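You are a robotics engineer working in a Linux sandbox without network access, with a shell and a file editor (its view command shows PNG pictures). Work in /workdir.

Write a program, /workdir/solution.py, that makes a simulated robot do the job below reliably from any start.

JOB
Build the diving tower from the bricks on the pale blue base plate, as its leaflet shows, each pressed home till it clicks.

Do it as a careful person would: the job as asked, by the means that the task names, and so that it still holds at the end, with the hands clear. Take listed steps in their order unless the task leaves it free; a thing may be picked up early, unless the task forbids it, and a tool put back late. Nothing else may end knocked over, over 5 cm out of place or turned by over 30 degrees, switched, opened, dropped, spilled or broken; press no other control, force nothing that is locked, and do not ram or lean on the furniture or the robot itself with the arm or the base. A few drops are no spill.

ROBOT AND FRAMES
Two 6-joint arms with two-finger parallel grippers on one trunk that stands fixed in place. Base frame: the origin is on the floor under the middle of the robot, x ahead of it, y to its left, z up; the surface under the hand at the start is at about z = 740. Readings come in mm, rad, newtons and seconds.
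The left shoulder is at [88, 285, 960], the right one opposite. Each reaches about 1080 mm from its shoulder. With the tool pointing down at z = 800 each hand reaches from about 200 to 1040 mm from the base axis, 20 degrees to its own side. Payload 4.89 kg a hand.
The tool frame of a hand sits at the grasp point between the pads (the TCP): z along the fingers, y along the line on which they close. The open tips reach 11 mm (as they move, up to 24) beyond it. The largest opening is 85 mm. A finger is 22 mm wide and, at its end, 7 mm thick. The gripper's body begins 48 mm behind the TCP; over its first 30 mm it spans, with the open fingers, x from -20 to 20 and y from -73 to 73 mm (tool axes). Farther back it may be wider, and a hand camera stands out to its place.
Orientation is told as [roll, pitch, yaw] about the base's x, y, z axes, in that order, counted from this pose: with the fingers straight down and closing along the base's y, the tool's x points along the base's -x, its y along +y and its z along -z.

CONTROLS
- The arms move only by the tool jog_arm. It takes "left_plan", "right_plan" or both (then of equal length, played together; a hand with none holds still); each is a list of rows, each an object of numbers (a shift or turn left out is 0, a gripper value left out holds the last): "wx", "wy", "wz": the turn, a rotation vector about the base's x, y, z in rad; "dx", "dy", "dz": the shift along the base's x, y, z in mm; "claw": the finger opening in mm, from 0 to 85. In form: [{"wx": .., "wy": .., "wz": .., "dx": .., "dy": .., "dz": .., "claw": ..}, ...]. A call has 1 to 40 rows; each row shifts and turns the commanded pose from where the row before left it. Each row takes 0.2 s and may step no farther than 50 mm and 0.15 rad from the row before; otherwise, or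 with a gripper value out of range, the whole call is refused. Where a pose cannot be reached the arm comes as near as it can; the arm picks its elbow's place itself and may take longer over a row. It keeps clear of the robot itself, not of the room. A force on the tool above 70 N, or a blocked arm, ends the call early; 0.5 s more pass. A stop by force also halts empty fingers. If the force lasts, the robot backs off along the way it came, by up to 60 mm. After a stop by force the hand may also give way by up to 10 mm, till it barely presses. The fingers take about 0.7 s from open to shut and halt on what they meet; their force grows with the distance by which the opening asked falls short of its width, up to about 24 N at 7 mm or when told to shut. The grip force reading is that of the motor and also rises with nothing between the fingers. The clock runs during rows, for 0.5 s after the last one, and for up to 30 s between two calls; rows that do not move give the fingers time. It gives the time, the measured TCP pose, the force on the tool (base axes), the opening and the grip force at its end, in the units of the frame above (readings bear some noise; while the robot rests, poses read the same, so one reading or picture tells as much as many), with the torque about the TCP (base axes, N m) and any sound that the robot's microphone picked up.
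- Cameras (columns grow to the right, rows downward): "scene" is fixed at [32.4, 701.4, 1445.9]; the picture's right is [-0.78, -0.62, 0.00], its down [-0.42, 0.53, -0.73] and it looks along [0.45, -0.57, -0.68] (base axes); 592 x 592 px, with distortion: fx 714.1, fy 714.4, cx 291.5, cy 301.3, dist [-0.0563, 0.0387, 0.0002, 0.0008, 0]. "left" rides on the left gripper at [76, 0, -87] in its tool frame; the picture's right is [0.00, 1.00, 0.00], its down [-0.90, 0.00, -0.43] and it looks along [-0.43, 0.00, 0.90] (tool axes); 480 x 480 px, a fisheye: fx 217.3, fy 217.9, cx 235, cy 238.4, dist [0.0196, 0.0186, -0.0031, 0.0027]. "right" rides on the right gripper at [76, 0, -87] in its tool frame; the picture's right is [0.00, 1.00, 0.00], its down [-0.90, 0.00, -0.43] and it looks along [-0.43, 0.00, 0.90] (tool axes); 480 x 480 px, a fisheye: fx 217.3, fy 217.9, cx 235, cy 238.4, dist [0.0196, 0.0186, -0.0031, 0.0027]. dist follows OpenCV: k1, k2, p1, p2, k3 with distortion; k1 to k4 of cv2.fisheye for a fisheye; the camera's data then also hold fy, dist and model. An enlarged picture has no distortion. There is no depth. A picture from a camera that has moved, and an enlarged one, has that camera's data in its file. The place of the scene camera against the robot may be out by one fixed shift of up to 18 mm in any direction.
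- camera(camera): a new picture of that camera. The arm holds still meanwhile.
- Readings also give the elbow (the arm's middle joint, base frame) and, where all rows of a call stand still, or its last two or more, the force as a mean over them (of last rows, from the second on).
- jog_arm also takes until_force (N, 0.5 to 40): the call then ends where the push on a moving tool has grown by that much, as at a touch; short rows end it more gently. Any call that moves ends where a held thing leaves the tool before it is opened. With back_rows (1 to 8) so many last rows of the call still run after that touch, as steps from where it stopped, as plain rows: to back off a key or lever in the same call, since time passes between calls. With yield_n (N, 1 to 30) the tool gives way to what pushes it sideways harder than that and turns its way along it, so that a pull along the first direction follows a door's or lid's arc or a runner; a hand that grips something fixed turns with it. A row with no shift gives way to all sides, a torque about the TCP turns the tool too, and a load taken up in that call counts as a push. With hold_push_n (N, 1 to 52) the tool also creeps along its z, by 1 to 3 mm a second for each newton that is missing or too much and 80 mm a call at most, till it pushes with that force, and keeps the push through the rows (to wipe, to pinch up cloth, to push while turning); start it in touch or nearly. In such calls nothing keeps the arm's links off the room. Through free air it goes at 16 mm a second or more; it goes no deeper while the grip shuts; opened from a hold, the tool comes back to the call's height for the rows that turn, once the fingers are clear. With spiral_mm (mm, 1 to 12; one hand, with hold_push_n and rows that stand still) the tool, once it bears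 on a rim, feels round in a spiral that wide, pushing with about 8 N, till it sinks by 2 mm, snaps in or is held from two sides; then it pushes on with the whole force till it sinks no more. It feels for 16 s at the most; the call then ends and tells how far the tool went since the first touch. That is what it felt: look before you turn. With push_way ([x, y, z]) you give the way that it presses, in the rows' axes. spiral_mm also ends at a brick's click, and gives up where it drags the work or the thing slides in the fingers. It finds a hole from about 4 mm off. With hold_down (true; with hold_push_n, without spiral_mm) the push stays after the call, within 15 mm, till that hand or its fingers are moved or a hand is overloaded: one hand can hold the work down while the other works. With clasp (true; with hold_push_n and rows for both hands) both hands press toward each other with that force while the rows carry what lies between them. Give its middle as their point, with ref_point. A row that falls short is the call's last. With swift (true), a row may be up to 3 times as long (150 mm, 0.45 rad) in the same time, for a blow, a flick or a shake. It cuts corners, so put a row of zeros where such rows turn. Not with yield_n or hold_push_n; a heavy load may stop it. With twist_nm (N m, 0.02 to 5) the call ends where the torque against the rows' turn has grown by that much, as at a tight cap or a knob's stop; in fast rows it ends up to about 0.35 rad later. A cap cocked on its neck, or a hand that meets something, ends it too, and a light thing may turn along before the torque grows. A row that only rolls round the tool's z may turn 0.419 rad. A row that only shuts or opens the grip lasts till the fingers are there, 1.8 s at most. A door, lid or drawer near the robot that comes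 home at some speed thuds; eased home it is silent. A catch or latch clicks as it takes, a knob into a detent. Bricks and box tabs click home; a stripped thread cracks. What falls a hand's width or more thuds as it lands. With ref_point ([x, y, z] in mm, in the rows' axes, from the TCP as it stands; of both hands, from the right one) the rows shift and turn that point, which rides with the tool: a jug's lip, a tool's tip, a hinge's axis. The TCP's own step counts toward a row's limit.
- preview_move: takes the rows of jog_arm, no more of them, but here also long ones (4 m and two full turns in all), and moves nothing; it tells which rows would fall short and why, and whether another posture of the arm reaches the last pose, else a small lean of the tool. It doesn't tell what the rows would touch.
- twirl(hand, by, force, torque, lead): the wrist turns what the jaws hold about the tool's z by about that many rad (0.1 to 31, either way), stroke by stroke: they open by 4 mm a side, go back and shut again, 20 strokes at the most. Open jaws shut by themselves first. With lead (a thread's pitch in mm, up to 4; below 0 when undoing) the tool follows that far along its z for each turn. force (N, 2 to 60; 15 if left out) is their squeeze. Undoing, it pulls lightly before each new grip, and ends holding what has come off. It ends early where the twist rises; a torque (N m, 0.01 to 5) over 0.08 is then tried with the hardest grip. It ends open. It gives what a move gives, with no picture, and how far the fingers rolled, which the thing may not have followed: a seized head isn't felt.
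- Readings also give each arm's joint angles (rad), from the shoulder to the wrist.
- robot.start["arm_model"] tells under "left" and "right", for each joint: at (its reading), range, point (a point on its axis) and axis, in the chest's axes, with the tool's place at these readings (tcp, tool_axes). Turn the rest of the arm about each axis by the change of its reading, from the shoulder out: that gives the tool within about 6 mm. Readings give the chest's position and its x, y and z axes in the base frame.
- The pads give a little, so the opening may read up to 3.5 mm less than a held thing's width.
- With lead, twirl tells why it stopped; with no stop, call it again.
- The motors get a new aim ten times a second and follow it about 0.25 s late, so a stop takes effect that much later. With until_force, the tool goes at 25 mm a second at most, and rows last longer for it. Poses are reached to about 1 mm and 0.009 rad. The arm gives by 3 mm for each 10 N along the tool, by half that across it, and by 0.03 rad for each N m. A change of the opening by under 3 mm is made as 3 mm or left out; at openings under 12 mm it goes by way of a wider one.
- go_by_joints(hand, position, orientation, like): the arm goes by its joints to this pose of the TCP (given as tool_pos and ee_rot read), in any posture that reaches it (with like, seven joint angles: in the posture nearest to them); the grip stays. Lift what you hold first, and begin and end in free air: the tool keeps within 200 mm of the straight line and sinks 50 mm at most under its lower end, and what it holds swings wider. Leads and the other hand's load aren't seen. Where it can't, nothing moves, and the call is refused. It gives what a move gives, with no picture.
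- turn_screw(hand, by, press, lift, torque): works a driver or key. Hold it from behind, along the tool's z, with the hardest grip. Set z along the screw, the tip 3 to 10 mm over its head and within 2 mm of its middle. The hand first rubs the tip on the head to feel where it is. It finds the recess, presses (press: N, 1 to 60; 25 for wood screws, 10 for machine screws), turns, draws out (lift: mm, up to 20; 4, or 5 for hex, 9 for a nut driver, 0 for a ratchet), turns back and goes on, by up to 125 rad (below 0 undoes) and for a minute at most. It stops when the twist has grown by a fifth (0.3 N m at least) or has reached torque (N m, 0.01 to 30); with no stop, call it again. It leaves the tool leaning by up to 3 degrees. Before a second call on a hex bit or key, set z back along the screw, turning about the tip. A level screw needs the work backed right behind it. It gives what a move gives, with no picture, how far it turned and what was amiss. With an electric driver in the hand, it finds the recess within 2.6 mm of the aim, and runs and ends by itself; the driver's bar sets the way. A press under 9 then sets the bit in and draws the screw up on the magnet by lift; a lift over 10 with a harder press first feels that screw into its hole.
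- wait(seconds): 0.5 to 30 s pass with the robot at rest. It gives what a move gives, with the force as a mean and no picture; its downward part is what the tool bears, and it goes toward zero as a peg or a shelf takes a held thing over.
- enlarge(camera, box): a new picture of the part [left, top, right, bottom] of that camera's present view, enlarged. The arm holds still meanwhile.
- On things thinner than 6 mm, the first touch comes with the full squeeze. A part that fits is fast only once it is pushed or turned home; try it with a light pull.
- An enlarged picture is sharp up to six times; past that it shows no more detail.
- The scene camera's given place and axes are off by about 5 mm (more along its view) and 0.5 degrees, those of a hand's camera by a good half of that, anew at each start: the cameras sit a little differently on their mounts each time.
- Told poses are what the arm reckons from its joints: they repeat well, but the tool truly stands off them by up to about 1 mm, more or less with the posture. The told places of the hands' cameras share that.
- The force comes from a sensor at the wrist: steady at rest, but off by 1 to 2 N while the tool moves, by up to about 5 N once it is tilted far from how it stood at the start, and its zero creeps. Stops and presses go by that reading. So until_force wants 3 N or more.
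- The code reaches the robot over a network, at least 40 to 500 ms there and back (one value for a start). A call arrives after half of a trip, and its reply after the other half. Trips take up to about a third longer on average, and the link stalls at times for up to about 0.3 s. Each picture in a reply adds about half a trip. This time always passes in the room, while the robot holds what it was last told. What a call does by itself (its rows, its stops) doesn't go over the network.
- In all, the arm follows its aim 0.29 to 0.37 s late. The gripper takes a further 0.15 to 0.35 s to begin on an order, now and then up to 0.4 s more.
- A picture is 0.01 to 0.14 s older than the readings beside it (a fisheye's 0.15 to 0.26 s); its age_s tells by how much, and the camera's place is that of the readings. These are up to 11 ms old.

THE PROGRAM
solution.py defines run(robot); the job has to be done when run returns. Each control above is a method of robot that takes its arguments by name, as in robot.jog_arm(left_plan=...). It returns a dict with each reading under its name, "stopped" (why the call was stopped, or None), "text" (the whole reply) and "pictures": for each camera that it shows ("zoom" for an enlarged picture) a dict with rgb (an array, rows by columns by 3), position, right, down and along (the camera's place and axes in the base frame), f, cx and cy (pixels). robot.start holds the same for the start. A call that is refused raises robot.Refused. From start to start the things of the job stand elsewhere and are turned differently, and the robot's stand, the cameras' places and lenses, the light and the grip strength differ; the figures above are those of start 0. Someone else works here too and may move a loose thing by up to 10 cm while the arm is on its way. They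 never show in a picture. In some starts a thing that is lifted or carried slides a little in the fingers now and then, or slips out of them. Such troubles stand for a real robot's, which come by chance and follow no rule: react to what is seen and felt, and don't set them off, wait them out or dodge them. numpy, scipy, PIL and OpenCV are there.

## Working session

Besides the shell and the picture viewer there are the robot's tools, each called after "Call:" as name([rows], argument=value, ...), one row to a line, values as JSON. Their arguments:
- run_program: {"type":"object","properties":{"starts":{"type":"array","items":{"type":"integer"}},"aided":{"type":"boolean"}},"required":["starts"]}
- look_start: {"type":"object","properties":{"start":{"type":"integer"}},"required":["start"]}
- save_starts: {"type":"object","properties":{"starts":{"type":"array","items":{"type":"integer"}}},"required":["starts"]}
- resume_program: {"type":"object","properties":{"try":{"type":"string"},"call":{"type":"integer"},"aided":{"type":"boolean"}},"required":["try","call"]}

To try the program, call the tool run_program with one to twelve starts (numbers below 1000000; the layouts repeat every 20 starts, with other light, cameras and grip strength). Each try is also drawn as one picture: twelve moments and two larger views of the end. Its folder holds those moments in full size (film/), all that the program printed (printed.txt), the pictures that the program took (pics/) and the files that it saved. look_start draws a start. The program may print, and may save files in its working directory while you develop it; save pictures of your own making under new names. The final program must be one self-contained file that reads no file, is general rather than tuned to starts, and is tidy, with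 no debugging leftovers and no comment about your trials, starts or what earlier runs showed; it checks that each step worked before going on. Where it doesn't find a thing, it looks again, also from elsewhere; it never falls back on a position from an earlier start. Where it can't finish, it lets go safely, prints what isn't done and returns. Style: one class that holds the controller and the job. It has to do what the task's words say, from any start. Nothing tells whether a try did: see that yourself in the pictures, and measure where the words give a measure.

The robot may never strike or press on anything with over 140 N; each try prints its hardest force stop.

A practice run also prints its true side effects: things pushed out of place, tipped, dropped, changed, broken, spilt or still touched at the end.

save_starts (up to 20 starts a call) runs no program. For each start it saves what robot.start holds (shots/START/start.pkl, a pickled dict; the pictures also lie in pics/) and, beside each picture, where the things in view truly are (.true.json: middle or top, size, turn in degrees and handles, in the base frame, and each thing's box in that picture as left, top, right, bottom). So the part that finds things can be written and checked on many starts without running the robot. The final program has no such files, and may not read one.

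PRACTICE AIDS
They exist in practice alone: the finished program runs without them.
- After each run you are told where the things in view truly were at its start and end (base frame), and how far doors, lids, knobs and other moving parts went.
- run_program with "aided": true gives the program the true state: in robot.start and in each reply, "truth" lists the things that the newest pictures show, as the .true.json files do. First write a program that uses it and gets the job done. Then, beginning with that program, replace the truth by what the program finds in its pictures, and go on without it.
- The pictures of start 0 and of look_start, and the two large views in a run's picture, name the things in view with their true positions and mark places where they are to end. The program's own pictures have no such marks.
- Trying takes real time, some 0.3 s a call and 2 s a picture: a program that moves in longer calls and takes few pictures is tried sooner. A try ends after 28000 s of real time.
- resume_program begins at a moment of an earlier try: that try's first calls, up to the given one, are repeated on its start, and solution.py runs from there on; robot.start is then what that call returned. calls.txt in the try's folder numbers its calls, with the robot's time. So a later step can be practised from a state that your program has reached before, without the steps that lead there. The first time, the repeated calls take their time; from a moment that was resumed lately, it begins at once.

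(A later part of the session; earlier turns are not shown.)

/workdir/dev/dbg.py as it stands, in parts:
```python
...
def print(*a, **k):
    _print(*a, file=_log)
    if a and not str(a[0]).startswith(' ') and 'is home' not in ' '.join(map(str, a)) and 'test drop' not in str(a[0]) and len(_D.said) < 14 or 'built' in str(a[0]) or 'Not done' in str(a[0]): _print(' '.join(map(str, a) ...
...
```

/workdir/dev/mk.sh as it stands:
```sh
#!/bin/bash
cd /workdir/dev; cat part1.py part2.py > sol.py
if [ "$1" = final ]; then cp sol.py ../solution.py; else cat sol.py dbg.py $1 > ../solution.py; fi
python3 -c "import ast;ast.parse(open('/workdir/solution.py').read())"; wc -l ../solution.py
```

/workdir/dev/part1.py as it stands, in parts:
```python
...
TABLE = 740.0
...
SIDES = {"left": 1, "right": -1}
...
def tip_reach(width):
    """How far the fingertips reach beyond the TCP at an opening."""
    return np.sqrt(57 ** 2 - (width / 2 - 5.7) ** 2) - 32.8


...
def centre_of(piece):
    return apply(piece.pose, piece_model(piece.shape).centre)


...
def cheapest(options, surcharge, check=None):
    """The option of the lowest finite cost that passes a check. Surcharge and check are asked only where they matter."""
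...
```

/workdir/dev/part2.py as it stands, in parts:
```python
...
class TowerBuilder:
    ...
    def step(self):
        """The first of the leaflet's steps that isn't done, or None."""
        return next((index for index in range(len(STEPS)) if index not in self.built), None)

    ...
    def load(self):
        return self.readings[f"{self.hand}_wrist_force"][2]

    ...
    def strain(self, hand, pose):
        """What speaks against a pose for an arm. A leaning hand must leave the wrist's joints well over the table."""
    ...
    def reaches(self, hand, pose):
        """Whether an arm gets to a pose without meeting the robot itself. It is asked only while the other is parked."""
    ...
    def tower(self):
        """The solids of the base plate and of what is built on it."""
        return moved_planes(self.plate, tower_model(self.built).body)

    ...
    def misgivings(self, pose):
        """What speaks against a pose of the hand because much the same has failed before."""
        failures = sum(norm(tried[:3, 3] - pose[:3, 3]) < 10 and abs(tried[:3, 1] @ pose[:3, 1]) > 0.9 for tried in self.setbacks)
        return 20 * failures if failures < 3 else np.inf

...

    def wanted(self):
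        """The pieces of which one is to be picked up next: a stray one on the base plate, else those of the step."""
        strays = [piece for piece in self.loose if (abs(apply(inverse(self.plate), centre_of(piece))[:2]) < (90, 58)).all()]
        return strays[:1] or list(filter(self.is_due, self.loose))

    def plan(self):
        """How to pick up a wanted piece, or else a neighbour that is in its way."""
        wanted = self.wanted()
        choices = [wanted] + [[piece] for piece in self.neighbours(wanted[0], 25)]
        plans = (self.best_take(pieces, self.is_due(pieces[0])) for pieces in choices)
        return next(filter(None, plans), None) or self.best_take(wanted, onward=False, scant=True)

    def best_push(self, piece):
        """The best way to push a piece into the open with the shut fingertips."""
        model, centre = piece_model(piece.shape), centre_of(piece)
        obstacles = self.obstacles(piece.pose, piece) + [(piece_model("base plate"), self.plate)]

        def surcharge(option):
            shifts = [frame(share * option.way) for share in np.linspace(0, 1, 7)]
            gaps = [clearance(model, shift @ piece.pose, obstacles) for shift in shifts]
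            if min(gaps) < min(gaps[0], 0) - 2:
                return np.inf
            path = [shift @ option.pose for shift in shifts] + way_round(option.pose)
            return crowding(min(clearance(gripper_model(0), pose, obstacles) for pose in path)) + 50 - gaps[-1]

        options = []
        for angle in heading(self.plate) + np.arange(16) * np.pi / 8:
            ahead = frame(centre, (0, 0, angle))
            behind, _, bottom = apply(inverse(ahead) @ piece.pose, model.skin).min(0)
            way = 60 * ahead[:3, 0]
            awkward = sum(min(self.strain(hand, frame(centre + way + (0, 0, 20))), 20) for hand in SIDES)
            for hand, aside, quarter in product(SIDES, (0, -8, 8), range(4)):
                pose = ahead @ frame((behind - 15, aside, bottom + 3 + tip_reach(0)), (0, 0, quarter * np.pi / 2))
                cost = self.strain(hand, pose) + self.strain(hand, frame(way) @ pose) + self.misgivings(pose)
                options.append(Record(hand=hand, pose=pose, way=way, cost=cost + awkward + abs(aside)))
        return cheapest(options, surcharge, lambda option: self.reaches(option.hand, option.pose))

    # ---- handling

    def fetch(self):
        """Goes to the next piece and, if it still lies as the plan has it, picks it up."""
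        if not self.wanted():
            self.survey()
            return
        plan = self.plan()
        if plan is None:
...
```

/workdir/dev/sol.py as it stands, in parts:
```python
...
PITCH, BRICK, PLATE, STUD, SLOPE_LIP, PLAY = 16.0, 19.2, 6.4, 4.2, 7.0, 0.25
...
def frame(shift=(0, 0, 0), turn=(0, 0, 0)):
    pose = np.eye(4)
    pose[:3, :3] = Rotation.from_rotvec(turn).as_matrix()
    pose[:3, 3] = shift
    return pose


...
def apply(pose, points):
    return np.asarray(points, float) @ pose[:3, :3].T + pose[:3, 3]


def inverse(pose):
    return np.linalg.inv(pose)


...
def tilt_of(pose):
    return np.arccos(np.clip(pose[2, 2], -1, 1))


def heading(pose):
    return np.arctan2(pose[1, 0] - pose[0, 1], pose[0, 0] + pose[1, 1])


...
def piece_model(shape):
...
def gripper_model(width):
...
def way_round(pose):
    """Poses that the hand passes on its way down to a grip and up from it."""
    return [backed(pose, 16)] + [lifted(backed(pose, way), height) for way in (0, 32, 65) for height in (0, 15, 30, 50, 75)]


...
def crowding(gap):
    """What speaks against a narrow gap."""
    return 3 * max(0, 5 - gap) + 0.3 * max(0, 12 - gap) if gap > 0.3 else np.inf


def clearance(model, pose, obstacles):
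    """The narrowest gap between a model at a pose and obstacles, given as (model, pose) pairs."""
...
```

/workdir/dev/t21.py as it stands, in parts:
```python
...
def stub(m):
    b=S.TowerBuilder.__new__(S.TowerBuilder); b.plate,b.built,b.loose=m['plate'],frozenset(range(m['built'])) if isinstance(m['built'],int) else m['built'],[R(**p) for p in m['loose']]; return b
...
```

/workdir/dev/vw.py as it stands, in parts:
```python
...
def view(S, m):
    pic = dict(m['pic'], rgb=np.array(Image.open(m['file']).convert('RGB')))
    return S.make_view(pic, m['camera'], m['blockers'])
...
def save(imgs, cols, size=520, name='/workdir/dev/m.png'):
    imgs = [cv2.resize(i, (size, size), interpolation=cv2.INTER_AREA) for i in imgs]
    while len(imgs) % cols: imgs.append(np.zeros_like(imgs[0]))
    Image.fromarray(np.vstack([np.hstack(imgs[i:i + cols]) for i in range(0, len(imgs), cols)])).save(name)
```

View /workdir/dev/m.png

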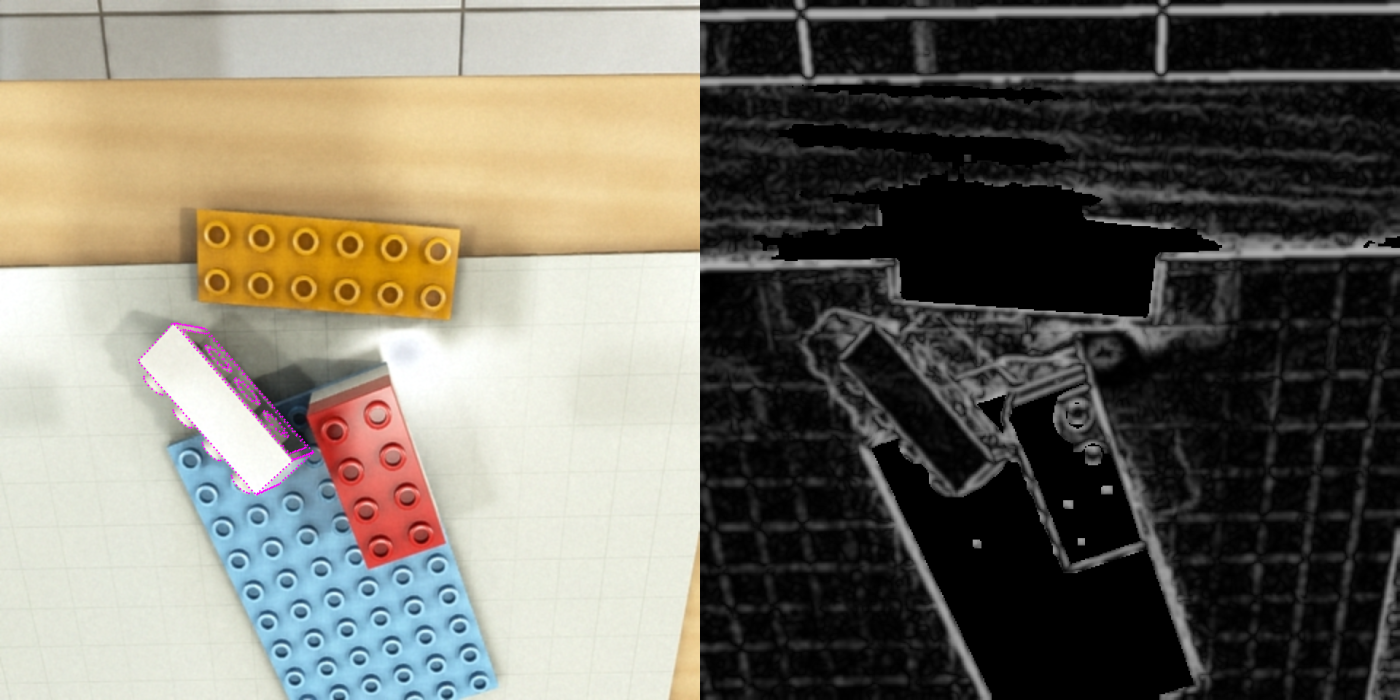

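Call:
run_program(starts=[69,70,71,72,73,74], aided=true)

```text
start 69: the program ran to its end; ended at 1126 s after 640 calls; force stops 0; side effects: none; picture: runs/021_start69/film.png
truly, at the start (base frame, mm): light blue base plate middle [720.0, 173.0, 751.0], turned 20.0 degrees; white two-by-four brick middle [582.0, -86.0, 756.0], turned -112.0 degrees; red two-by-four brick middle [611.0, 2.0, 758.0], turned 85.0 degrees; white two-by-four brick middle [878.0, 108.0, 758.0], turned -75.0 degrees; yellow two-by-six building plate middle [607.0, 377.0, 745.0], turned 114.0 degrees; red two-by-two sloped brick middle [884.0, 325.0, 758.0], turned 35.0 degrees; red two-by-four brick middle [830.0, -353.0, 752.0], turned 122.0 degrees; yellow two-by-six building plate middle [591.0, 168.0, 751.0], turned -94.0 degrees; orange two-by-three building plate middle [904.0, -173.0, 749.0], turned 84.0 degrees; green two-by-two brick middle [810.0, 387.0, 752.0], turned 94.0 degrees; green two-by-two sloped brick middle [579.0, -200.0, 755.0], turned 11.0 degrees; brick work board middle [741.0, 29.0, 743.0], turned -89.0 degrees
truly, at the end (base frame, mm): light blue base plate middle [715.0, 172.0, 751.0], turned 20.0 degrees; white two-by-four brick middle [659.0, 185.0, 764.0], turned -160.0 degrees; red two-by-four brick middle [659.0, 185.0, 783.0], turned 20.0 degrees; white two-by-four brick middle [659.0, 185.0, 803.0], turned -160.0 degrees; yellow two-by-six building plate middle [674.0, 190.0, 815.0], turned -160.0 degrees; red two-by-two sloped brick middle [644.0, 179.0, 828.0], turned -160.0 degrees; red two-by-four brick middle [681.0, 125.0, 764.0], turned 20.0 degrees; yellow two-by-six building plate middle [696.0,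 131.0, 777.0], turned 20.0 degrees; orange two-by-three building plate middle [779.0, 160.0, 758.0], turned -160.0 degrees; green two-by-two brick middle [764.0, 223.0, 764.0], turned -160.0 degrees; green two-by-two sloped brick middle [764.0, 223.0, 783.0], turned -160.0 degrees
The diving tower is built.

start 70: the program ran to its end; ended at 9384 s after 2945 calls; force stops 0; side effects: none; picture: runs/021_start70/film.png
truly, at the start (base frame, mm): light blue base plate middle [551.0, -30.0, 751.0], turned -89.0 degrees; white two-by-four brick middle [444.0, 114.0, 758.0], turned 110.0 degrees; red two-by-four brick middle [380.0, 271.0, 755.0], turned -138.0 degrees; white two-by-four brick middle [757.0, 263.0, 752.0], turned -112.0 degrees; yellow two-by-six building plate middle [376.0, 150.0, 749.0], turned 98.0 degrees; red two-by-two sloped brick middle [611.0, 283.0, 755.0], turned 68.0 degrees; red two-by-four brick middle [575.0, -191.0, 758.0], turned -89.0 degrees; yellow two-by-six building plate middle [431.0, -132.0, 751.0], turned 60.0 degrees; orange two-by-three building plate middle [710.0, 125.0, 749.0], turned -128.0 degrees; green two-by-two brick middle [378.0, 48.0, 756.0], turned -120.0 degrees; green two-by-two sloped brick middle [471.0, -294.0, 758.0], turned 160.0 degrees; brick work board middle [540.0, -30.0, 743.0], turned -90.0 degrees; diving tower leaflet middle [882.0, -39.0, 873.0], turned -92.0 degrees; tower staircase middle [675.0, -550.0, 775.0], turned -90.0 degrees
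truly, at the end (base frame, mm): light blue base plate middle [548.0, -30.0, 751.0], turned -89.0 degrees; white two-by-four brick middle [517.0, -78.0, 764.0], turned 91.0 degrees; red two-by-four brick middle [581.0, -77.0, 764.0], turned -89.0 degrees; white two-by-four brick middle [518.0, -78.0, 802.0], turned -89.0 degrees; yellow two-by-six building plate middle [544.0, -48.0, 769.0], turned 94.0 degrees; red two-by-two sloped brick middle [518.0, -94.0, 828.0], turned -89.0 degrees; red two-by-four brick middle [518.0, -78.0, 783.0], turned 91.0 degrees; yellow two-by-six building plate middle [517.0, -62.0, 815.0], turned -89.0 degrees; orange two-by-three building plate middle [711.0, 125.0, 749.0], turned -128.0 degrees; green two-by-two brick middle [379.0, 48.0, 756.0], turned -120.0 degrees; green two-by-two sloped brick middle [471.0, -294.0, 758.0], turned 160.0 degrees
Trying anew: the yellow 2x6 plate can be neither gripped nor pushed.
Trying anew: the yellow 2x6 plate can be neither gripped nor pushed.
Trying anew: the yellow 2x6 plate can be neither gripped nor pushed.
Trying anew: the yellow 2x6 plate can be neither gripped nor pushed.
Trying anew: the yellow 2x6 plate can be neither gripped nor pushed.
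Trying anew: the yellow 2x6 plate isn't where it was last seen.
Trying anew: the yellow 2x6 plate can be neither gripped nor pushed.
Trying anew: the yellow 2x6 plate can be neither gripped nor pushed.
Trying anew: the yellow 2x6 plate can be neither gripped nor pushed.
Trying anew: the yellow 2x6 plate can be neither gripped nor pushed.
Trying anew: the yellow 2x6 plate can be neither gripped nor pushed.
Trying anew: the yellow 2x6 plate can be neither gripped nor pushed.
Trying anew: the yellow 2x6 plate can be neither gripped nor pushed.
Trying anew: the yellow 2x6 plate can be neither gripped nor pushed.
Not done; still to be set on: yellow 2x6 plate, orange 2x3 plate, green 2x2 brick, green s

start 71: the program ran to its end; ended at 1309 s after 740 calls; force stops 0; side effects: none; picture: runs/021_start71/film.png
truly, at the start (base frame, mm): light blue base plate middle [413.0, -56.0, 751.0], turned 106.0 degrees; white two-by-four brick middle [317.0, 11.0, 758.0], turned -89.0 degrees; red two-by-four brick middle [384.0, 292.0, 752.0], turned -2.0 degrees; white two-by-four brick middle [611.0, -11.0, 755.0], turned -68.0 degrees; yellow two-by-six building plate middle [589.0, 274.0, 745.0], turned 14.0 degrees; red two-by-two sloped brick middle [621.0, 192.0, 752.0], turned -128.0 degrees; red two-by-four brick middle [429.0, -242.0, 758.0], turned -111.0 degrees; yellow two-by-six building plate middle [462.0, -422.0, 749.0], turned -100.0 degrees; orange two-by-three building plate middle [596.0, -96.0, 750.0], turned 101.0 degrees; green two-by-two brick middle [276.0, -116.0, 755.0], turned -157.0 degrees; green two-by-two sloped brick middle [310.0, -308.0, 758.0], turned -28.0 degrees; diving tower leaflet middle [764.0, -37.0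, 873.0], turned -92.0 degrees; brick work board middle [440.0, -80.0, 743.0], turned -90.0 degrees; tower staircase middle [575.0, -600.0, 775.0], turned -90.0 degrees
truly, at the end (base frame, mm): light blue base plate middle [410.0, -56.0, 751.0], turned 106.0 degrees; white two-by-four brick middle [427.0, -1.0, 803.0], turned 106.0 degrees; red two-by-four brick middle [384.0, 292.0, 752.0], turned -2.0 degrees; white two-by-four brick middle [427.0, -1.0, 764.0], turned -74.0 degrees; yellow two-by-six building plate middle [462.0, 2.0, 789.0], turned 16.0 degrees; red two-by-two sloped brick middle [621.0, 192.0, 752.0], turned -128.0 degrees; red two-by-four brick middle [427.0, -1.0, 783.0], turned -74.0 degrees; yellow two-by-six building plate middle [501.0, -175.0, 751.0], turned -180.0 degrees; orange two-by-three building plate middle [596.0, -96.0, 750.0], turned 101.0 degrees; green two-by-two brick middle [276.0, -116.0, 755.0], turned -157.0 degrees; green two-by-two sloped brick middle [310.0, -308.0, 758.0], turned -28.0 degrees
Trying anew: the hand met something on its way to the seat.
Trying anew: the hand met something on its way to the seat.
Trying anew: the hand met something on its way to the seat.
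Trying anew: the hand met something on its way to the seat.
Trying anew: the hand met something on its way to the seat.
Trying anew: the hand met something on its way to the seat.
Trying anew: the hand met something on its way to the seat.
Trying anew: the hand met something on its way to the seat.
Trying anew: the hand met something on its way to the seat.
Trying anew: the hand met something on its way to the seat.
Trying anew: the hand met something on its way to the seat.
Trying anew: the hand met something on its way to the seat.
Trying anew: the hand met something on its way to the seat.
Trying anew: the hand met something on its way to the seat.
Not done; still to be set on: yellow 2x6 plate, red slope, red 2x4 brick, yellow 2x6 plate

start 72: the program ran to its end; ended at 644 s after 557 calls; force stops 0; side effects: none; picture: runs/021_start72/film.png
truly, at the start (base frame, mm): light blue base plate middle [424.0, 178.0, 751.0], turned 180.0 degrees; white two-by-four brick middle [538.0, -287.0, 752.0], turned 86.0 degrees; red two-by-four brick middle [367.0, 332.0, 758.0], turned 117.0 degrees; white two-by-four brick middle [614.0, 28.0, 755.0], turned -131.0 degrees; yellow two-by-six building plate middle [359.0, 426.0, 745.0], turned 33.0 degrees; red two-by-two sloped brick middle [677.0, 360.0, 752.0], turned -78.0 degrees; red two-by-four brick middle [440.0, -60.0, 758.0], turned 43.0 degrees; yellow two-by-six building plate middle [334.0, -7.0, 751.0], turned -36.0 degrees; orange two-by-three building plate middle [579.0, -89.0, 751.0], turned 58.0 degrees; green two-by-two brick middle [301.0, 70.0, 758.0], turned 156.0 degrees; green two-by-two sloped brick middle [399.0, -291.0, 752.0], turned 38.0 degrees; diving tower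 leaflet middle [769.0, 48.0, 873.0], turned -89.0 degrees; brick work board middle [440.0, 70.0, 743.0], turned -90.0 degrees
truly, at the end (base frame, mm): light blue base plate middle [421.0, 177.0, 751.0], turned 180.0 degrees; white two-by-four brick middle [469.0, 145.0, 764.0], turned 0.0 degrees; red two-by-four brick middle [469.0, 209.0, 764.0], turned 180.0 degrees; white two-by-four brick middle [469.0, 145.0, 802.0], turned 180.0 degrees; yellow two-by-six building plate middle [453.0, 145.0, 815.0], turned 0.0 degrees; red two-by-two sloped brick middle [485.0, 145.0, 828.0], turned 0.0 degrees; red two-by-four brick middle [469.0, 145.0, 783.0], turned 0.0 degrees; yellow two-by-six building plate middle [453.0, 209.0, 777.0], turned 180.0 degrees; orange two-by-three building plate middle [365.0, 210.0, 758.0], turned 0.0 degrees; green two-by-two brick middle [357.0, 146.0, 764.0], turned 180.0 degrees; green two-by-two sloped brick middle [357.0, 146.0, 783.0], turned 0.0 degrees
The diving tower is built.

start 73: the program ran to its end; ended at 1034 s after 624 calls; force stops 0; side effects: none; picture: runs/021_start73/film.png
truly, at the start (base frame, mm): light blue base plate middle [462.0, -23.0, 751.0], turned 158.0 degrees; white two-by-four brick middle [359.0, -305.0, 758.0], turned 155.0 degrees; red two-by-four brick middle [470.0, 219.0, 758.0], turned -150.0 degrees; white two-by-four brick middle [604.0, 124.0, 756.0], turned -60.0 degrees; yellow two-by-six building plate middle [279.0, 105.0, 750.0], turned -162.0 degrees; red two-by-two sloped brick middle [606.0, 207.0, 755.0], turned -153.0 degrees; red two-by-four brick middle [352.0, -186.0, 758.0], turned 161.0 degrees; yellow two-by-six building plate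 middle [315.0, -29.0, 751.0], turned 119.0 degrees; orange two-by-three building plate middle [609.0, -37.0, 749.0], turned -178.0 degrees; green two-by-two brick middle [311.0, 192.0, 758.0], turned -158.0 degrees; green two-by-two sloped brick middle [266.0, -187.0, 752.0], turned -158.0 degrees; diving tower leaflet middle [770.0, 73.0, 873.0], turned -91.0 degrees; tower staircase middle [575.0, -550.0, 775.0], turned -90.0 degrees; brick work board middle [440.0, -30.0, 743.0], turned -90.0 degrees; water chute middle [738.0, -617.0, 788.0], turned -90.0 degrees; wooden parts holder middle [710.0, -625.0, 784.0], turned -90.0 degrees
truly, at the end (base frame, mm): light blue base plate middle [458.0, -24.0, 751.0], turned 158.0 degrees; white two-by-four brick middle [425.0, 24.0, 764.0], turned 158.0 degrees; red two-by-four brick middle [425.0, 24.0, 783.0], turned 158.0 degrees; white two-by-four brick middle [425.0, 23.0, 803.0], turned -22.0 degrees; yellow two-by-six building plate middle [417.0, -42.0, 777.0], turned 158.0 degrees; red two-by-two sloped brick middle [410.0, 29.0, 828.0], turned 159.0 degrees; red two-by-four brick middle [402.0, -36.0, 764.0], turned 158.0 degrees; yellow two-by-six building plate middle [440.0, 18.0, 815.0], turned 158.0 degrees; orange two-by-three building plate middle [499.0, -74.0, 758.0], turned 158.0 degrees; green two-by-two brick middle [530.0, -17.0, 764.0], turned 159.0 degrees; green two-by-two sloped brick middle [530.0, -17.0, 783.0], turned 158.0 degrees
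The diving tower is built.

start 74: the program ran to its end; ended at 835 s after 694 calls; force stops 0; side effects: none; picture: runs/021_start74/film.png
truly, at the start (base frame, mm): light blue base plate middle [401.0, -80.0, 751.0], turned -89.0 degrees; white two-by-four brick middle [230.0, -293.0, 756.0], turned -180.0 degrees; red two-by-four brick middle [328.0, 218.0, 758.0], turned -51.0 degrees; white two-by-four brick middle [512.0, -15.0, 758.0], turned 118.0 degrees; yellow two-by-six building plate middle [445.0, 278.0, 745.0], turned 94.0 degrees; red two-by-two sloped brick middle [565.0, 180.0, 752.0], turned 173.0 degrees; red two-by-four brick middle [266.0, -144.0, 758.0], turned -156.0 degrees; yellow two-by-six building plate middle [282.0, -34.0, 751.0], turned 88.0 degrees; orange two-by-three building plate middle [488.0, -390.0, 750.0], turned -108.0 degrees; green two-by-two brick middle [514.0, 264.0, 752.0], turned 0.0 degrees; green two-by-two sloped brick middle [337.0, -324.0, 758.0], turned 94.0 degrees; diving tower leaflet middle [712.0, -58.0, 873.0], turned -86.0 degrees; tower staircase middle [525.0, -600.0, 775.0], turned -90.0 degrees; water chute middle [688.0, -667.0, 788.0], turned -90.0 degrees; brick work board middle [390.0, -80.0, 743.0], turned -90.0 degrees; slide tower middle [525.0, -680.0, 781.0], turned -90.0 degrees
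truly, at the end (base frame, mm): light blue base plate middle [400.0, -81.0, 751.0], turned -90.0 degrees; white two-by-four brick middle [431.0, -33.0, 803.0], turned -90.0 degrees; red two-by-four brick middle [431.0, -33.0, 783.0], turned 90.0 degrees; white two-by-four brick middle [431.0, -33.0, 764.0], turned -90.0 degrees; yellow two-by-six building plate middle [367.0, -49.0, 777.0], turned 90.0 degrees; red two-by-two sloped brick middle [431.0, -17.0, 828.0], turned 90.0 degrees; red two-by-four brick middle [367.0, -33.0, 764.0], turned 90.0 degrees; yellow two-by-six building plate middle [431.0, -49.0, 815.0], turned 90.0 degrees; orange two-by-three building plate middle [368.0, -137.0, 758.0], turned -90.0 degrees; green two-by-two brick middle [432.0, -145.0, 764.0], turned 0.0 degrees; green two-by-two sloped brick middle [432.0, -145.0, 783.0], turned 90.0 degrees
Trying anew: the red 2x4 brick isn't where it was last seen.
Trying anew: the right arm fell short of a pose.
The diving tower is built.
```

```bash
cd /workdir/runs; grep -n "DROP" 021_start7*/log.txt | cut -c1-100; n=$(grep -n "DROP 3" 021_start71/log.txt | cut -d: -f1); sed -n "$n,+60p" 021_start71/log.txt | grep -v "^   jog\|calibrate" | cut -c1-160 | head -48
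```

```text
021_start70/log.txt:40: DROP 0 white 2x4 brick tilt 0.1 near True
021_start70/log.txt:304: DROP 6 yellow 2x6 plate tilt 0.3 near True
021_start71/log.txt:42: DROP 0 white 2x4 brick tilt 0.2 near True
021_start71/log.txt:232: DROP 3 yellow 2x6 plate tilt 0.2 near True
021_start72/log.txt:145: DROP 2 white 2x4 brick tilt 0.0 near False
021_start72/log.txt:207: DROP 3 yellow 2x6 plate tilt 0.0 near False
021_start72/log.txt:315: DROP 5 red 2x4 brick tilt 0.0 near False
021_start72/log.txt:521: DROP 8 green 2x2 brick tilt 0.4 near True
021_start73/log.txt:146: DROP 3 yellow 2x6 plate tilt 0.2 near True
021_start73/log.txt:241: DROP 4 red slope tilt 0.3 near True
021_start73/log.txt:314: DROP 5 red 2x4 brick tilt 0.4 near False
021_start73/log.txt:441: DROP 7 orange 2x3 plate tilt 0.2 near True
021_start73/log.txt:562: DROP 9 green slope tilt 0.1 near True
021_start74/log.txt:79: DROP 1 red 2x4 brick tilt 0.5 near False
021_start74/log.txt:327: DROP 5 red 2x4 brick tilt 0.5 near False
021_start74/log.txt:647: DROP 8 green 2x2 brick tilt 0.5 near True
 DROP 3 yellow 2x6 plate tilt 0.2 near True
Trying anew: the yellow 2x6 plate test drop.
 measure_tower #88 (0.3s): True 0.77 [410.5 -55.6 746.7] h-74.3 t0.2
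  TRUTH [('white four bri', [429.0, -1.0, 803.0], 106.0, 0), ('white four bri', [429.0, -1.0, 764.0], -74.0, 0), ('yellow six bui', [461.0, 2.0, 791.0], 17.0, 6
 hunt #94 (1.5s) yellow 2x6 plate spots 10908 0.14 [467.2 -30.7 748.8] up [-0.   0.2 -1. ] z [-0.2 -0.  -1. ]
 hunt #95 (2.2s) yellow 2x6 plate spots 11004 0.14 [467.9 -27.3 748.7] up [ 0.3 -0.   1. ] z [-0.  -0.3  1. ]
 hunt #96 (2.0s) yellow 2x6 plate spots 10676 0.17 [468.5 -29.7 752.5] up [-0.2  0.  -1. ] z [ 0.1 -0.2 -1. ]
 hunt #97 (3.3s) yellow 2x6 plate spots 525 0.12 [482.2 -22.6 761.4] up [-0.  1.  0.] z [0.9 0.4 0. ]
 hunt #97 (1.9s) yellow 2x6 plate spots 10199 0.15 [436.5 -13.4 821.8] up [ 0.   0.3 -1. ] z [-0.2 -0.2 -1. ]
 hunt #98 (3.5s) yellow 2x6 plate spots 669 0.25 [441.1 -15.7 831.9] up [-0.   1.  -0.2] z [-0.9 -0.3 -0.2]
 hunt #99 (2.9s) yellow 2x6 plate spots 10473 0.12 [469.2 -29.8 751.8] up [-0.2  0.2 -1. ] z [ 0.2 -0.2 -1. ]
 hunt #100 (2.8s) yellow 2x6 plate spots 10395 0.24 [429.8 -18.  827.1] up [ 0.   0.1 -1. ] z [-0.1 -0.1 -1. ]
 hunt #101 (3.5s) yellow 2x6 plate spots 652 0.12 [424.1  -1.4 855.5] up [-0.8 -0.  -0.6] z [-0.5  0.7 -0.6]
 hunt #101 (2.5s) yellow 2x6 plate spots 9689 0.16 [445.   10.7 752.7] up [ 0.   0.2 -1. ] z [ 0.2  0.1 -1. ]
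 hunt #102 (3.6s) yellow 2x6 plate spots 499 0.60 [459.2   1.4 789.2] up [-0.9  0.   0.5] z [0.8 0.2 0.5]
 note #102 (0.0s): yellow 2x6 plate [456.5   0.6 787.6] h16.5 t61.6 0.60
 search_near #102 (30.0s): done
 survey #102 (0.0s): missing {} loose 7
 plan #102 (2.5s): yellow 2x6 plate right grip [32.   0.  25.1] h0.0 t0.0 open 45.5 cost 29.9
 plan #102 (2.2s): yellow 2x6 plate right grip [32.   0.  25.1] h0.0 t0.0 open 45.5 cost 26.9
 measure #103 (0.0s): yellow 2x6 plate 0.79 [ 460.8 -422.   743.9] h79.5 t4.0 moved 3.28
 plan #103 (2.0s): yellow 2x6 plate right grip [32.   0.  25.1] h0.0 t0.0 open 45.5 cost 26.1
 measure #104 (0.0s): yellow 2x6 plate 0.79 [ 461.  -422.   744.2] h79.5 t4.1 moved 0.49
 measure #105 (0.0s): yellow 2x6 plate 0.72 [ 460.  -421.6  778.9] h79.0 t4.3 moved 0.96
 track_held #105 (0.0s): [-31.9   0.4 -25.6] h-0.3 t0.4
 measure #106 (0.0s): yellow 2x6 plate 0.72 [432.3 -17.4 856.4] h-74.0 t1.6 moved 1.24
 track_held #106 (0.0s): [-32.2   0.7 -25.1] h-0.3 t0.7
 track_tower #107 (0.2s): 0.79 [411.6 -54.6 747.1] h-74.1 t0.3 OFF 2.17 -1.44 45.22 rot [1.  1.  0.2] apart 2.94
Trying anew: the hand met something on its way to the seat.
 measure #108 (0.0s): yellow 2x6 plate 0.70 [433.1 -14.9 856.4] h-73.8 t0.8 moved 0.58
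 track_held #108 (0.0s): [-32.2   0.8 -24.9] h-0.2 t1.5
 track_tower #109 (0.2s): 0.77 [411.3 -54.3 747. ] h-74.0 t0.3 OFF 0.11 0.42 45.24 rot [0.5 0.2 0.2] apart 0.40
Trying anew: the hand met something on its way to the seat.
 put_aside #109 (0.9s): done
```

View /workdir/runs/021_start71/film.png

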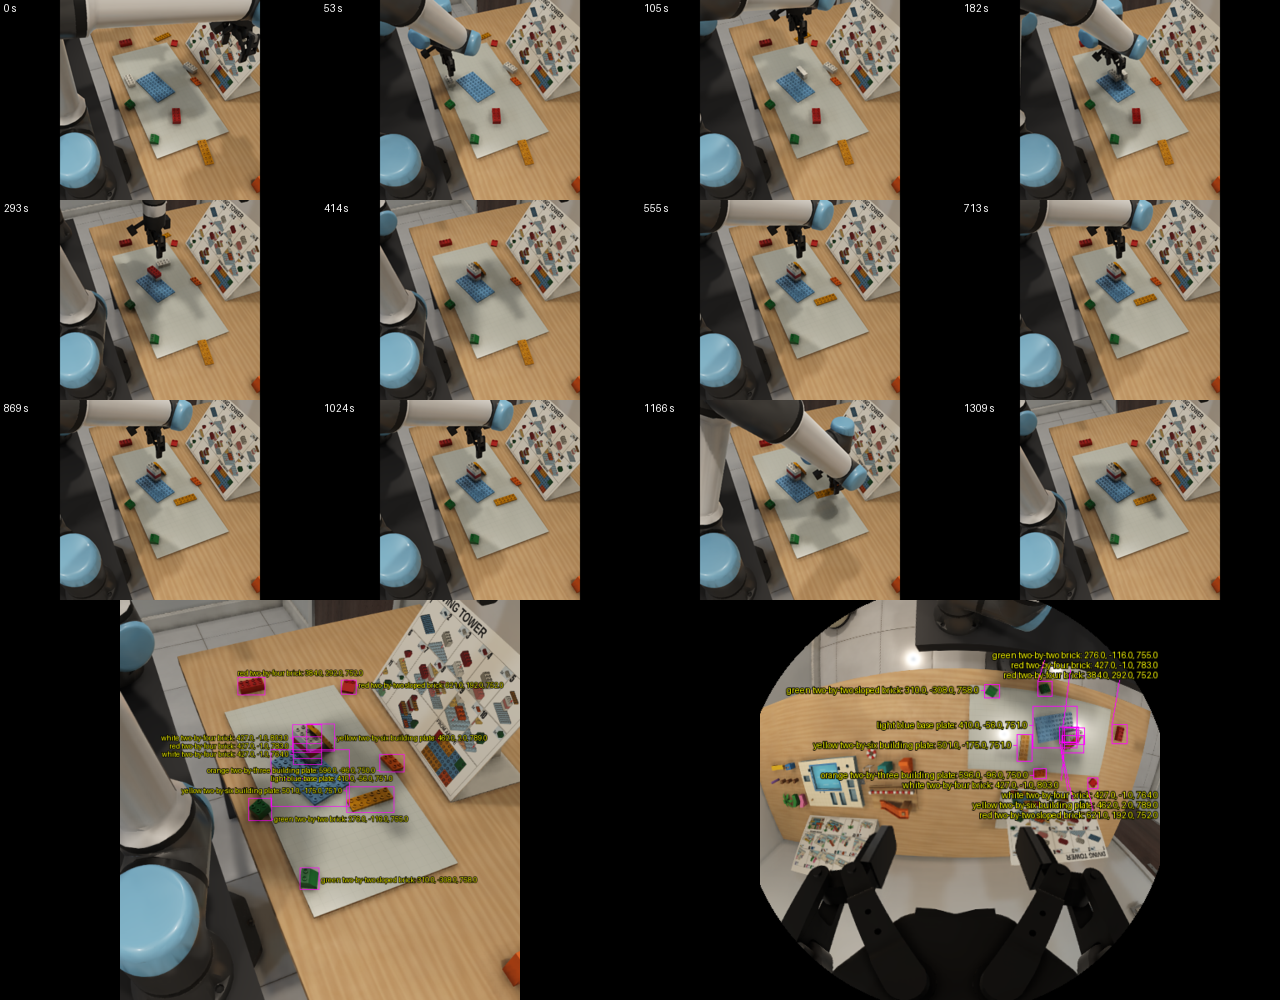

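```bash
cd /workdir/dev; python3 - <<'E'
s=open('part2.py').read()
old=s[s.index('    def wanted(self):'):s.index('    def plan(self):')]
new='''    def is_stray(self, piece):
        """Whether a piece lies on the base plate or leans on the tower."""
        skin = apply(inverse(self.plate) @ piece.pose, piece_model(piece.shape).skin)
        return (abs(skin[:, :2]) < piece_model("base plate").size[:2] / 2 + 4).all(1).any()

    def wanted(self):
        """The pieces of which one is to be picked up next: a stray one, else those of the step."""
        return list(filter(self.is_stray, self.loose))[:1] or list(filter(self.is_due, self.loose))

'''
s=s.replace(old,new)
s=s.replace('''            if min(gaps) < min(gaps[0], 0) - 2:
                return np.inf
            path = [shift @ option.pose for shift in shifts] + way_round(option.pose)
            return crowding(min(clearance(gripper_model(0), pose, obstacles) for pose in path)) + 50 - gaps[-1]
''','''            jamming = 15 * max(0, min(gaps[0], 0) - 2 - min(gaps))
            path = [shift @ option.pose for shift in shifts] + way_round(option.pose)
            return crowding(min(clearance(gripper_model(0), pose, obstacles) for pose in path)) + jamming + 50 - gaps[-1]
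''')
s=s.replace('''        for angle in heading(self.plate) + np.arange(16) * np.pi / 8:
            ahead = frame(centre, (0, 0, angle))
            behind, _, bottom = apply(inverse(ahead) @ piece.pose, model.skin).min(0)
            way = 60 * ahead[:3, 0]
''','''        for angle, length in product(heading(self.plate) + np.arange(16) * np.pi / 8, (60, 40)):
            ahead = frame(centre, (0, 0, angle))
            behind, _, bottom = apply(inverse(ahead) @ piece.pose, model.skin).min(0)
            bottom = max(bottom, self.plate[2, 3] + PLATE + STUD - centre[2]) if self.is_stray(piece) else bottom
            way = length * ahead[:3, 0]
''')
s=s.replace("cost=cost + awkward + abs(aside)))","cost=cost + awkward + abs(aside) - length / 4))")
open('part2.py','w').write(s)
E
./mk.sh x_drop.py; grep -n "note.*yellow\|best_push\|plan #.*yellow\|Trying" ../runs/021_start70/log.txt | sed -n 8,30p | cut -c1-140; cat > t29.py <<'E'
import vw, sol as S, numpy as np, time, sys
from sol import *
from t21 import stub
def full(m):
    b=stub(m); b.base={'left':np.array([60,420.]),'right':np.array([60,-420.])}; b.hand='left'; b.parked=set(); b.setbacks=[]; b.barred=[]; b.held=None
    b.pose=lambda hand=None: frame((500,0,1000)); return b
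def P(p): return f"{p[:3,3].round(1)} h{np.degrees(heading(p)):.0f} t{np.degrees(tilt_of(p)):.0f}"
if __name__=='__main__':
  for run,ks in (('021_start71',(103,)),('021_start70',(150,180,300,600))):
    V=vw.load(run)
    for k in ks:
        while not any(S.tilt_of(p['pose'])>0.6 for p in V[k]['loose']): k+=1
        b=full(V[k]); w=b.wanted()[0]; print(run,k,w.colour,P(w.pose), (inverse(b.plate)@w.pose)[:3,3].round(1))
        t=time.time(); r=b.plan(); print(' plan',r and (r.hand,P(r.grip.pose),P(r.pose),round(r.cost)),round(time.time()-t))
        t=time.time(); r=b.best_push(w); print(' push',r and (r.hand,P(inverse(b.plate)@r.pose),(b.plate[:3,:3].T@r.way).round(),round(r.cost)),round(time.time()-t))
E
python3 t29.py
```

```text
1751 ../solution.py
305:Trying anew: the yellow 2x6 plate test drop.
322: note #129 (0.0s): yellow 2x6 plate [547.6 -48.8 771.8] h-84.3 t127.3 0.63
331: best_push #130 (5.1s): NONE
332:Trying anew: the yellow 2x6 plate can be neither gripped nor pushed.
391: note #205 (0.0s): yellow 2x6 plate [547.5 -48.8 772.2] h-83.2 t126.8 0.69
399: best_push #206 (5.5s): NONE
400:Trying anew: the yellow 2x6 plate can be neither gripped nor pushed.
455: note #275 (0.0s): yellow 2x6 plate [548.  -48.8 772.7] h-83.3 t126.8 0.69
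463: best_push #276 (6.0s): NONE
464:Trying anew: the yellow 2x6 plate can be neither gripped nor pushed.
488: note #303 (0.0s): yellow 2x6 plate [548.3 -48.9 772.1] h-84.6 t127.0 0.69
497: best_push #304 (4.9s): NONE
498:Trying anew: the yellow 2x6 plate can be neither gripped nor pushed.
557: note #377 (0.0s): yellow 2x6 plate [547.6 -49.3 771.8] h-83.2 t126.8 0.69
565: best_push #378 (5.5s): NONE
566:Trying anew: the yellow 2x6 plate can be neither gripped nor pushed.
746: note #576 (0.0s): yellow 2x6 plate [ 780.3 -146.8  776.5] h-0.5 t40.7 0.58
748: plan #576 (0.5s): yellow 2x6 plate right grip [-44.6   0.   27.5] h0.0 t21.8 open 45.5 cost 55.8
751:Trying anew: the yellow 2x6 plate isn't where it was last seen.
820: note #676 (0.0s): yellow 2x6 plate [547.4 -48.7 772.5] h-83.3 t126.7 0.69
828: best_push #677 (5.5s): NONE
829:Trying anew: the yellow 2x6 plate can be neither gripped nor pushed.
855: note #708 (0.0s): yellow 2x6 plate [548.2 -48.6 771.9] h-84.8 t126.9 0.70
021_start71 103 yellow [4.565e+02 6.000e-01 7.876e+02] h16 t62 [-41.8  59.6  40.7]
 plan ('left', '[-32.9   0.   27.7] h0 t24', '[464.8   3.  829.7] h16 t37', 159) 1
 push ('left', '[-72.9  70.4  37.2] h90 t0', array([60.,  0.,  0.]), 31) 34
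021_start70 577 yellow [ 780.3 -146.8  776.5] h-0 t41 [-120.7 -230.    31.2]
 plan ('right', '[-44.6   0.   27.5] h0 t22', '[ 764.4 -147.3  826.5] h-1 t19', 59) 1
 push ('right', '[-165.1 -241.8   26.7] h-68 t0', array([55., 23., -0.]), 38) 4
021_start70 577 yellow [ 780.3 -146.8  776.5] h-0 t41 [-120.7 -230.    31.2]
 plan ('right', '[-44.6   0.   27.5] h0 t22', '[ 764.4 -147.3  826.5] h-1 t19', 59) 0
 push ('right', '[-165.1 -241.8   26.7] h-68 t0', array([55., 23., -0.]), 38) 4
021_start70 577 yellow [ 780.3 -146.8  776.5] h-0 t41 [-120.7 -230.    31.2]
 plan ('right', '[-44.6   0.   27.5] h0 t22', '[ 764.4 -147.3  826.5] h-1 t19', 59) 0
 push ('right', '[-165.1 -241.8   26.7] h-68 t0', array([55., 23., -0.]), 38) 4
021_start70 1381 yellow [ 779.5 -146.5  777.2] h-0 t41 [-120.6 -229.4   31.5]
 plan ('right', '[-44.6   0.   27.5] h0 t22', '[ 763.5 -147.2  827.1] h-1 t19', 58) 0
 push ('right', '[-164.9 -241.1   27. ] h-68 t0', array([55., 23., -0.]), 38) 4
```

```bash
cd /workdir/dev; sed -i "s/(('021_start71',(103,)),('021_start70',(150,180,300,600)))/(('021_start70',(131,)),('020_start70',(157,)))/; s/while not any(S.tilt_of(p\['pose'\])>0.6 for p in V\[k\]\['loose'\]): k+=1/V[k]['loose']=V[k]['loose']+([dict(colour='yellow',shape='2x6 plate',pose=pose70,score=.7)] if run[:3]=='021' else [])/; s/^if __name__=='__main__':/if __name__=='__main__':\n  V=vw.load('021_start70'); b=stub(V[130]); pose70=hunt(vw.view(S,V[130]),'yellow','2x6 plate',b.spots(np.array([547,-48,770]),20),b.tower(),frame((547,-48,770))).pose/" t29.py; python3 t29.py; cat > t20.py <<'E'
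import vw, sol as S, numpy as np
V=vw.load('021_start70'); W=vw.load('021_start71')
vw.save([vw.view(S,V[k]).rgb for k in (130,)]+[vw.view(S,W[k]).rgb for k in (98,102)],3,480)
E
python3 t20.py
```

```text
021_start70 131 yellow [548.9 -47.8 773.7] h-84 t128 [-17.5  -0.6  27.2]
 plan None 0
 push ('left', '[45.4 -6.1 37.6] h-90 t0', array([-40.,  -0.,  -0.]), 58) 52
020_start70 157 yellow [556.5 -42.8 763.2] h-90 t49 [-13.2 -10.7  16.5]
 plan ('right', '[-44.6   0.   27.5] h180 t22', '[535.9   2.1 780.9] h80 t53', 133) 4
 push ('left', '[49.7 -8.2 37.6] h-90 t0', array([-40.,  -0.,  -0.]), 51) 54
```

View /workdir/dev/m.png

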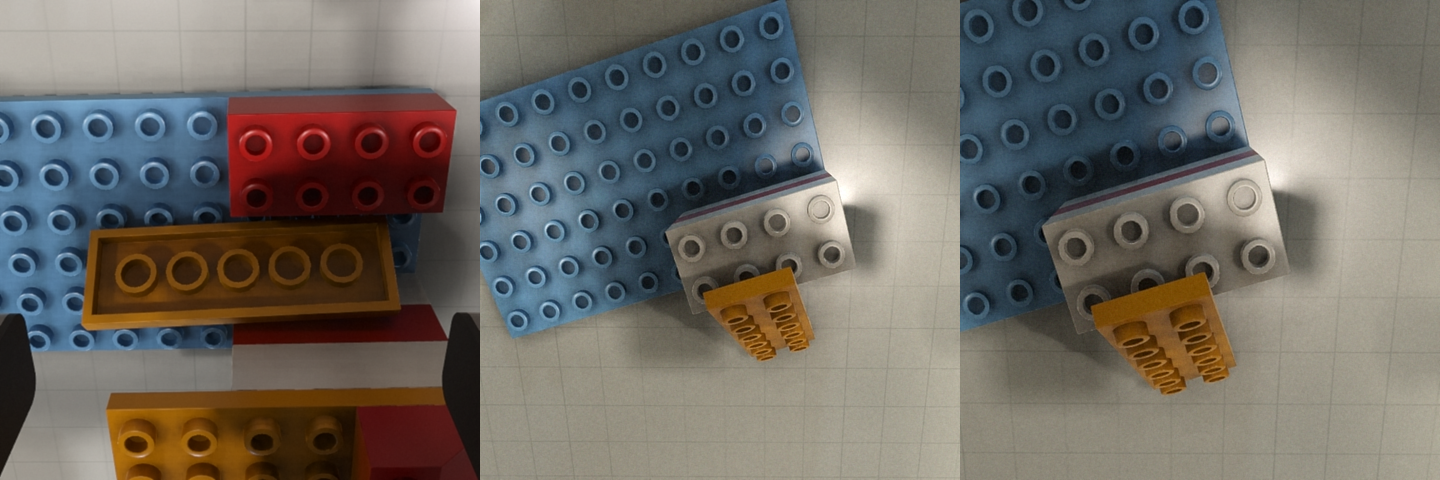

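```bash
cd /workdir/dev; python3 - <<'E'
s=open('part2.py').read()
old=s[s.index('    def best_push(self, piece):'):s.index('    # ---- handling')]
new='''    def best_push(self, piece):
        """The best way to push a piece toward the open with the shut fingertips."""
        model, centre = piece_model(piece.shape), centre_of(piece)
        obstacles = self.obstacles(piece.pose, piece) + [(piece_model("base plate"), self.plate)]
        shares = np.linspace(0, 1, 7)
        floor = self.plate[2, 3] + PLATE + STUD if self.is_stray(piece) else TABLE

        def surcharge(option):
            path = [frame(share * option.way) @ option.pose for share in shares] + way_round(option.pose)
            gaps = (clearance(gripper_model(0), pose, obstacles) for pose in path)
            return max(map(crowding, gaps))

        options = []
        for angle, length in product(heading(self.plate) + np.arange(16) * np.pi / 8, (60, 40)):
            ahead = frame(centre, (0, 0, angle))
            behind, _, bottom = apply(inverse(ahead) @ piece.pose, model.skin).min(0)
            height, way = max(bottom, floor - centre[2]) + 3 + tip_reach(0), length * ahead[:3, 0]
            gaps = [clearance(model, frame(share * way) @ piece.pose, obstacles) for share in shares]
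            jamming = 15 * max(0, min(gaps[0], 0) - 2 - min(gaps)) - gaps[-1] - length / 4
            awkward = sum(min(self.strain(hand, frame(centre + way + (0, 0, 20))), 20) for hand in SIDES)
            for hand, aside, quarter in product(SIDES, (0, -8, 8), range(4)):
                pose = ahead @ frame((behind - 15, aside, height), (0, 0, quarter * np.pi / 2))
                cost = self.strain(hand, pose) + self.strain(hand, frame(way) @ pose) + self.misgivings(pose)
                options.append(Record(hand=hand, pose=pose, way=way, cost=cost + jamming + awkward + abs(aside)))
        return cheapest(options, surcharge, lambda option: self.reaches(option.hand, option.pose))

'''
s=s.replace(old,new)
s=s.replace('''            gaps = (clearance(gripper_model(0), pose, obstacles) for pose in path)
            return max(map(crowding, gaps))
''','''            return crowding(min(clearance(gripper_model(0), pose, obstacles) for pose in path))
''')
open('part2.py','w').write(s)
E
./mk.sh x_drop.py; python3 t29.py
```

```text
1751 ../solution.py
021_start70 131 yellow [548.9 -47.8 773.7] h-84 t128 [-17.5  -0.6  27.2]
 plan None 0
 push ('left', '[45.4 -6.1 37.6] h-90 t0', array([-40.,  -0.,  -0.]), 8) 6
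020_start70 157 yellow [556.5 -42.8 763.2] h-90 t49 [-13.2 -10.7  16.5]
 plan ('right', '[-44.6   0.   27.5] h180 t22', '[535.9   2.1 780.9] h80 t53', 133) 4
 push ('left', '[49.7 -8.2 37.6] h-90 t0', array([-40.,  -0.,  -0.]), 1) 8
```

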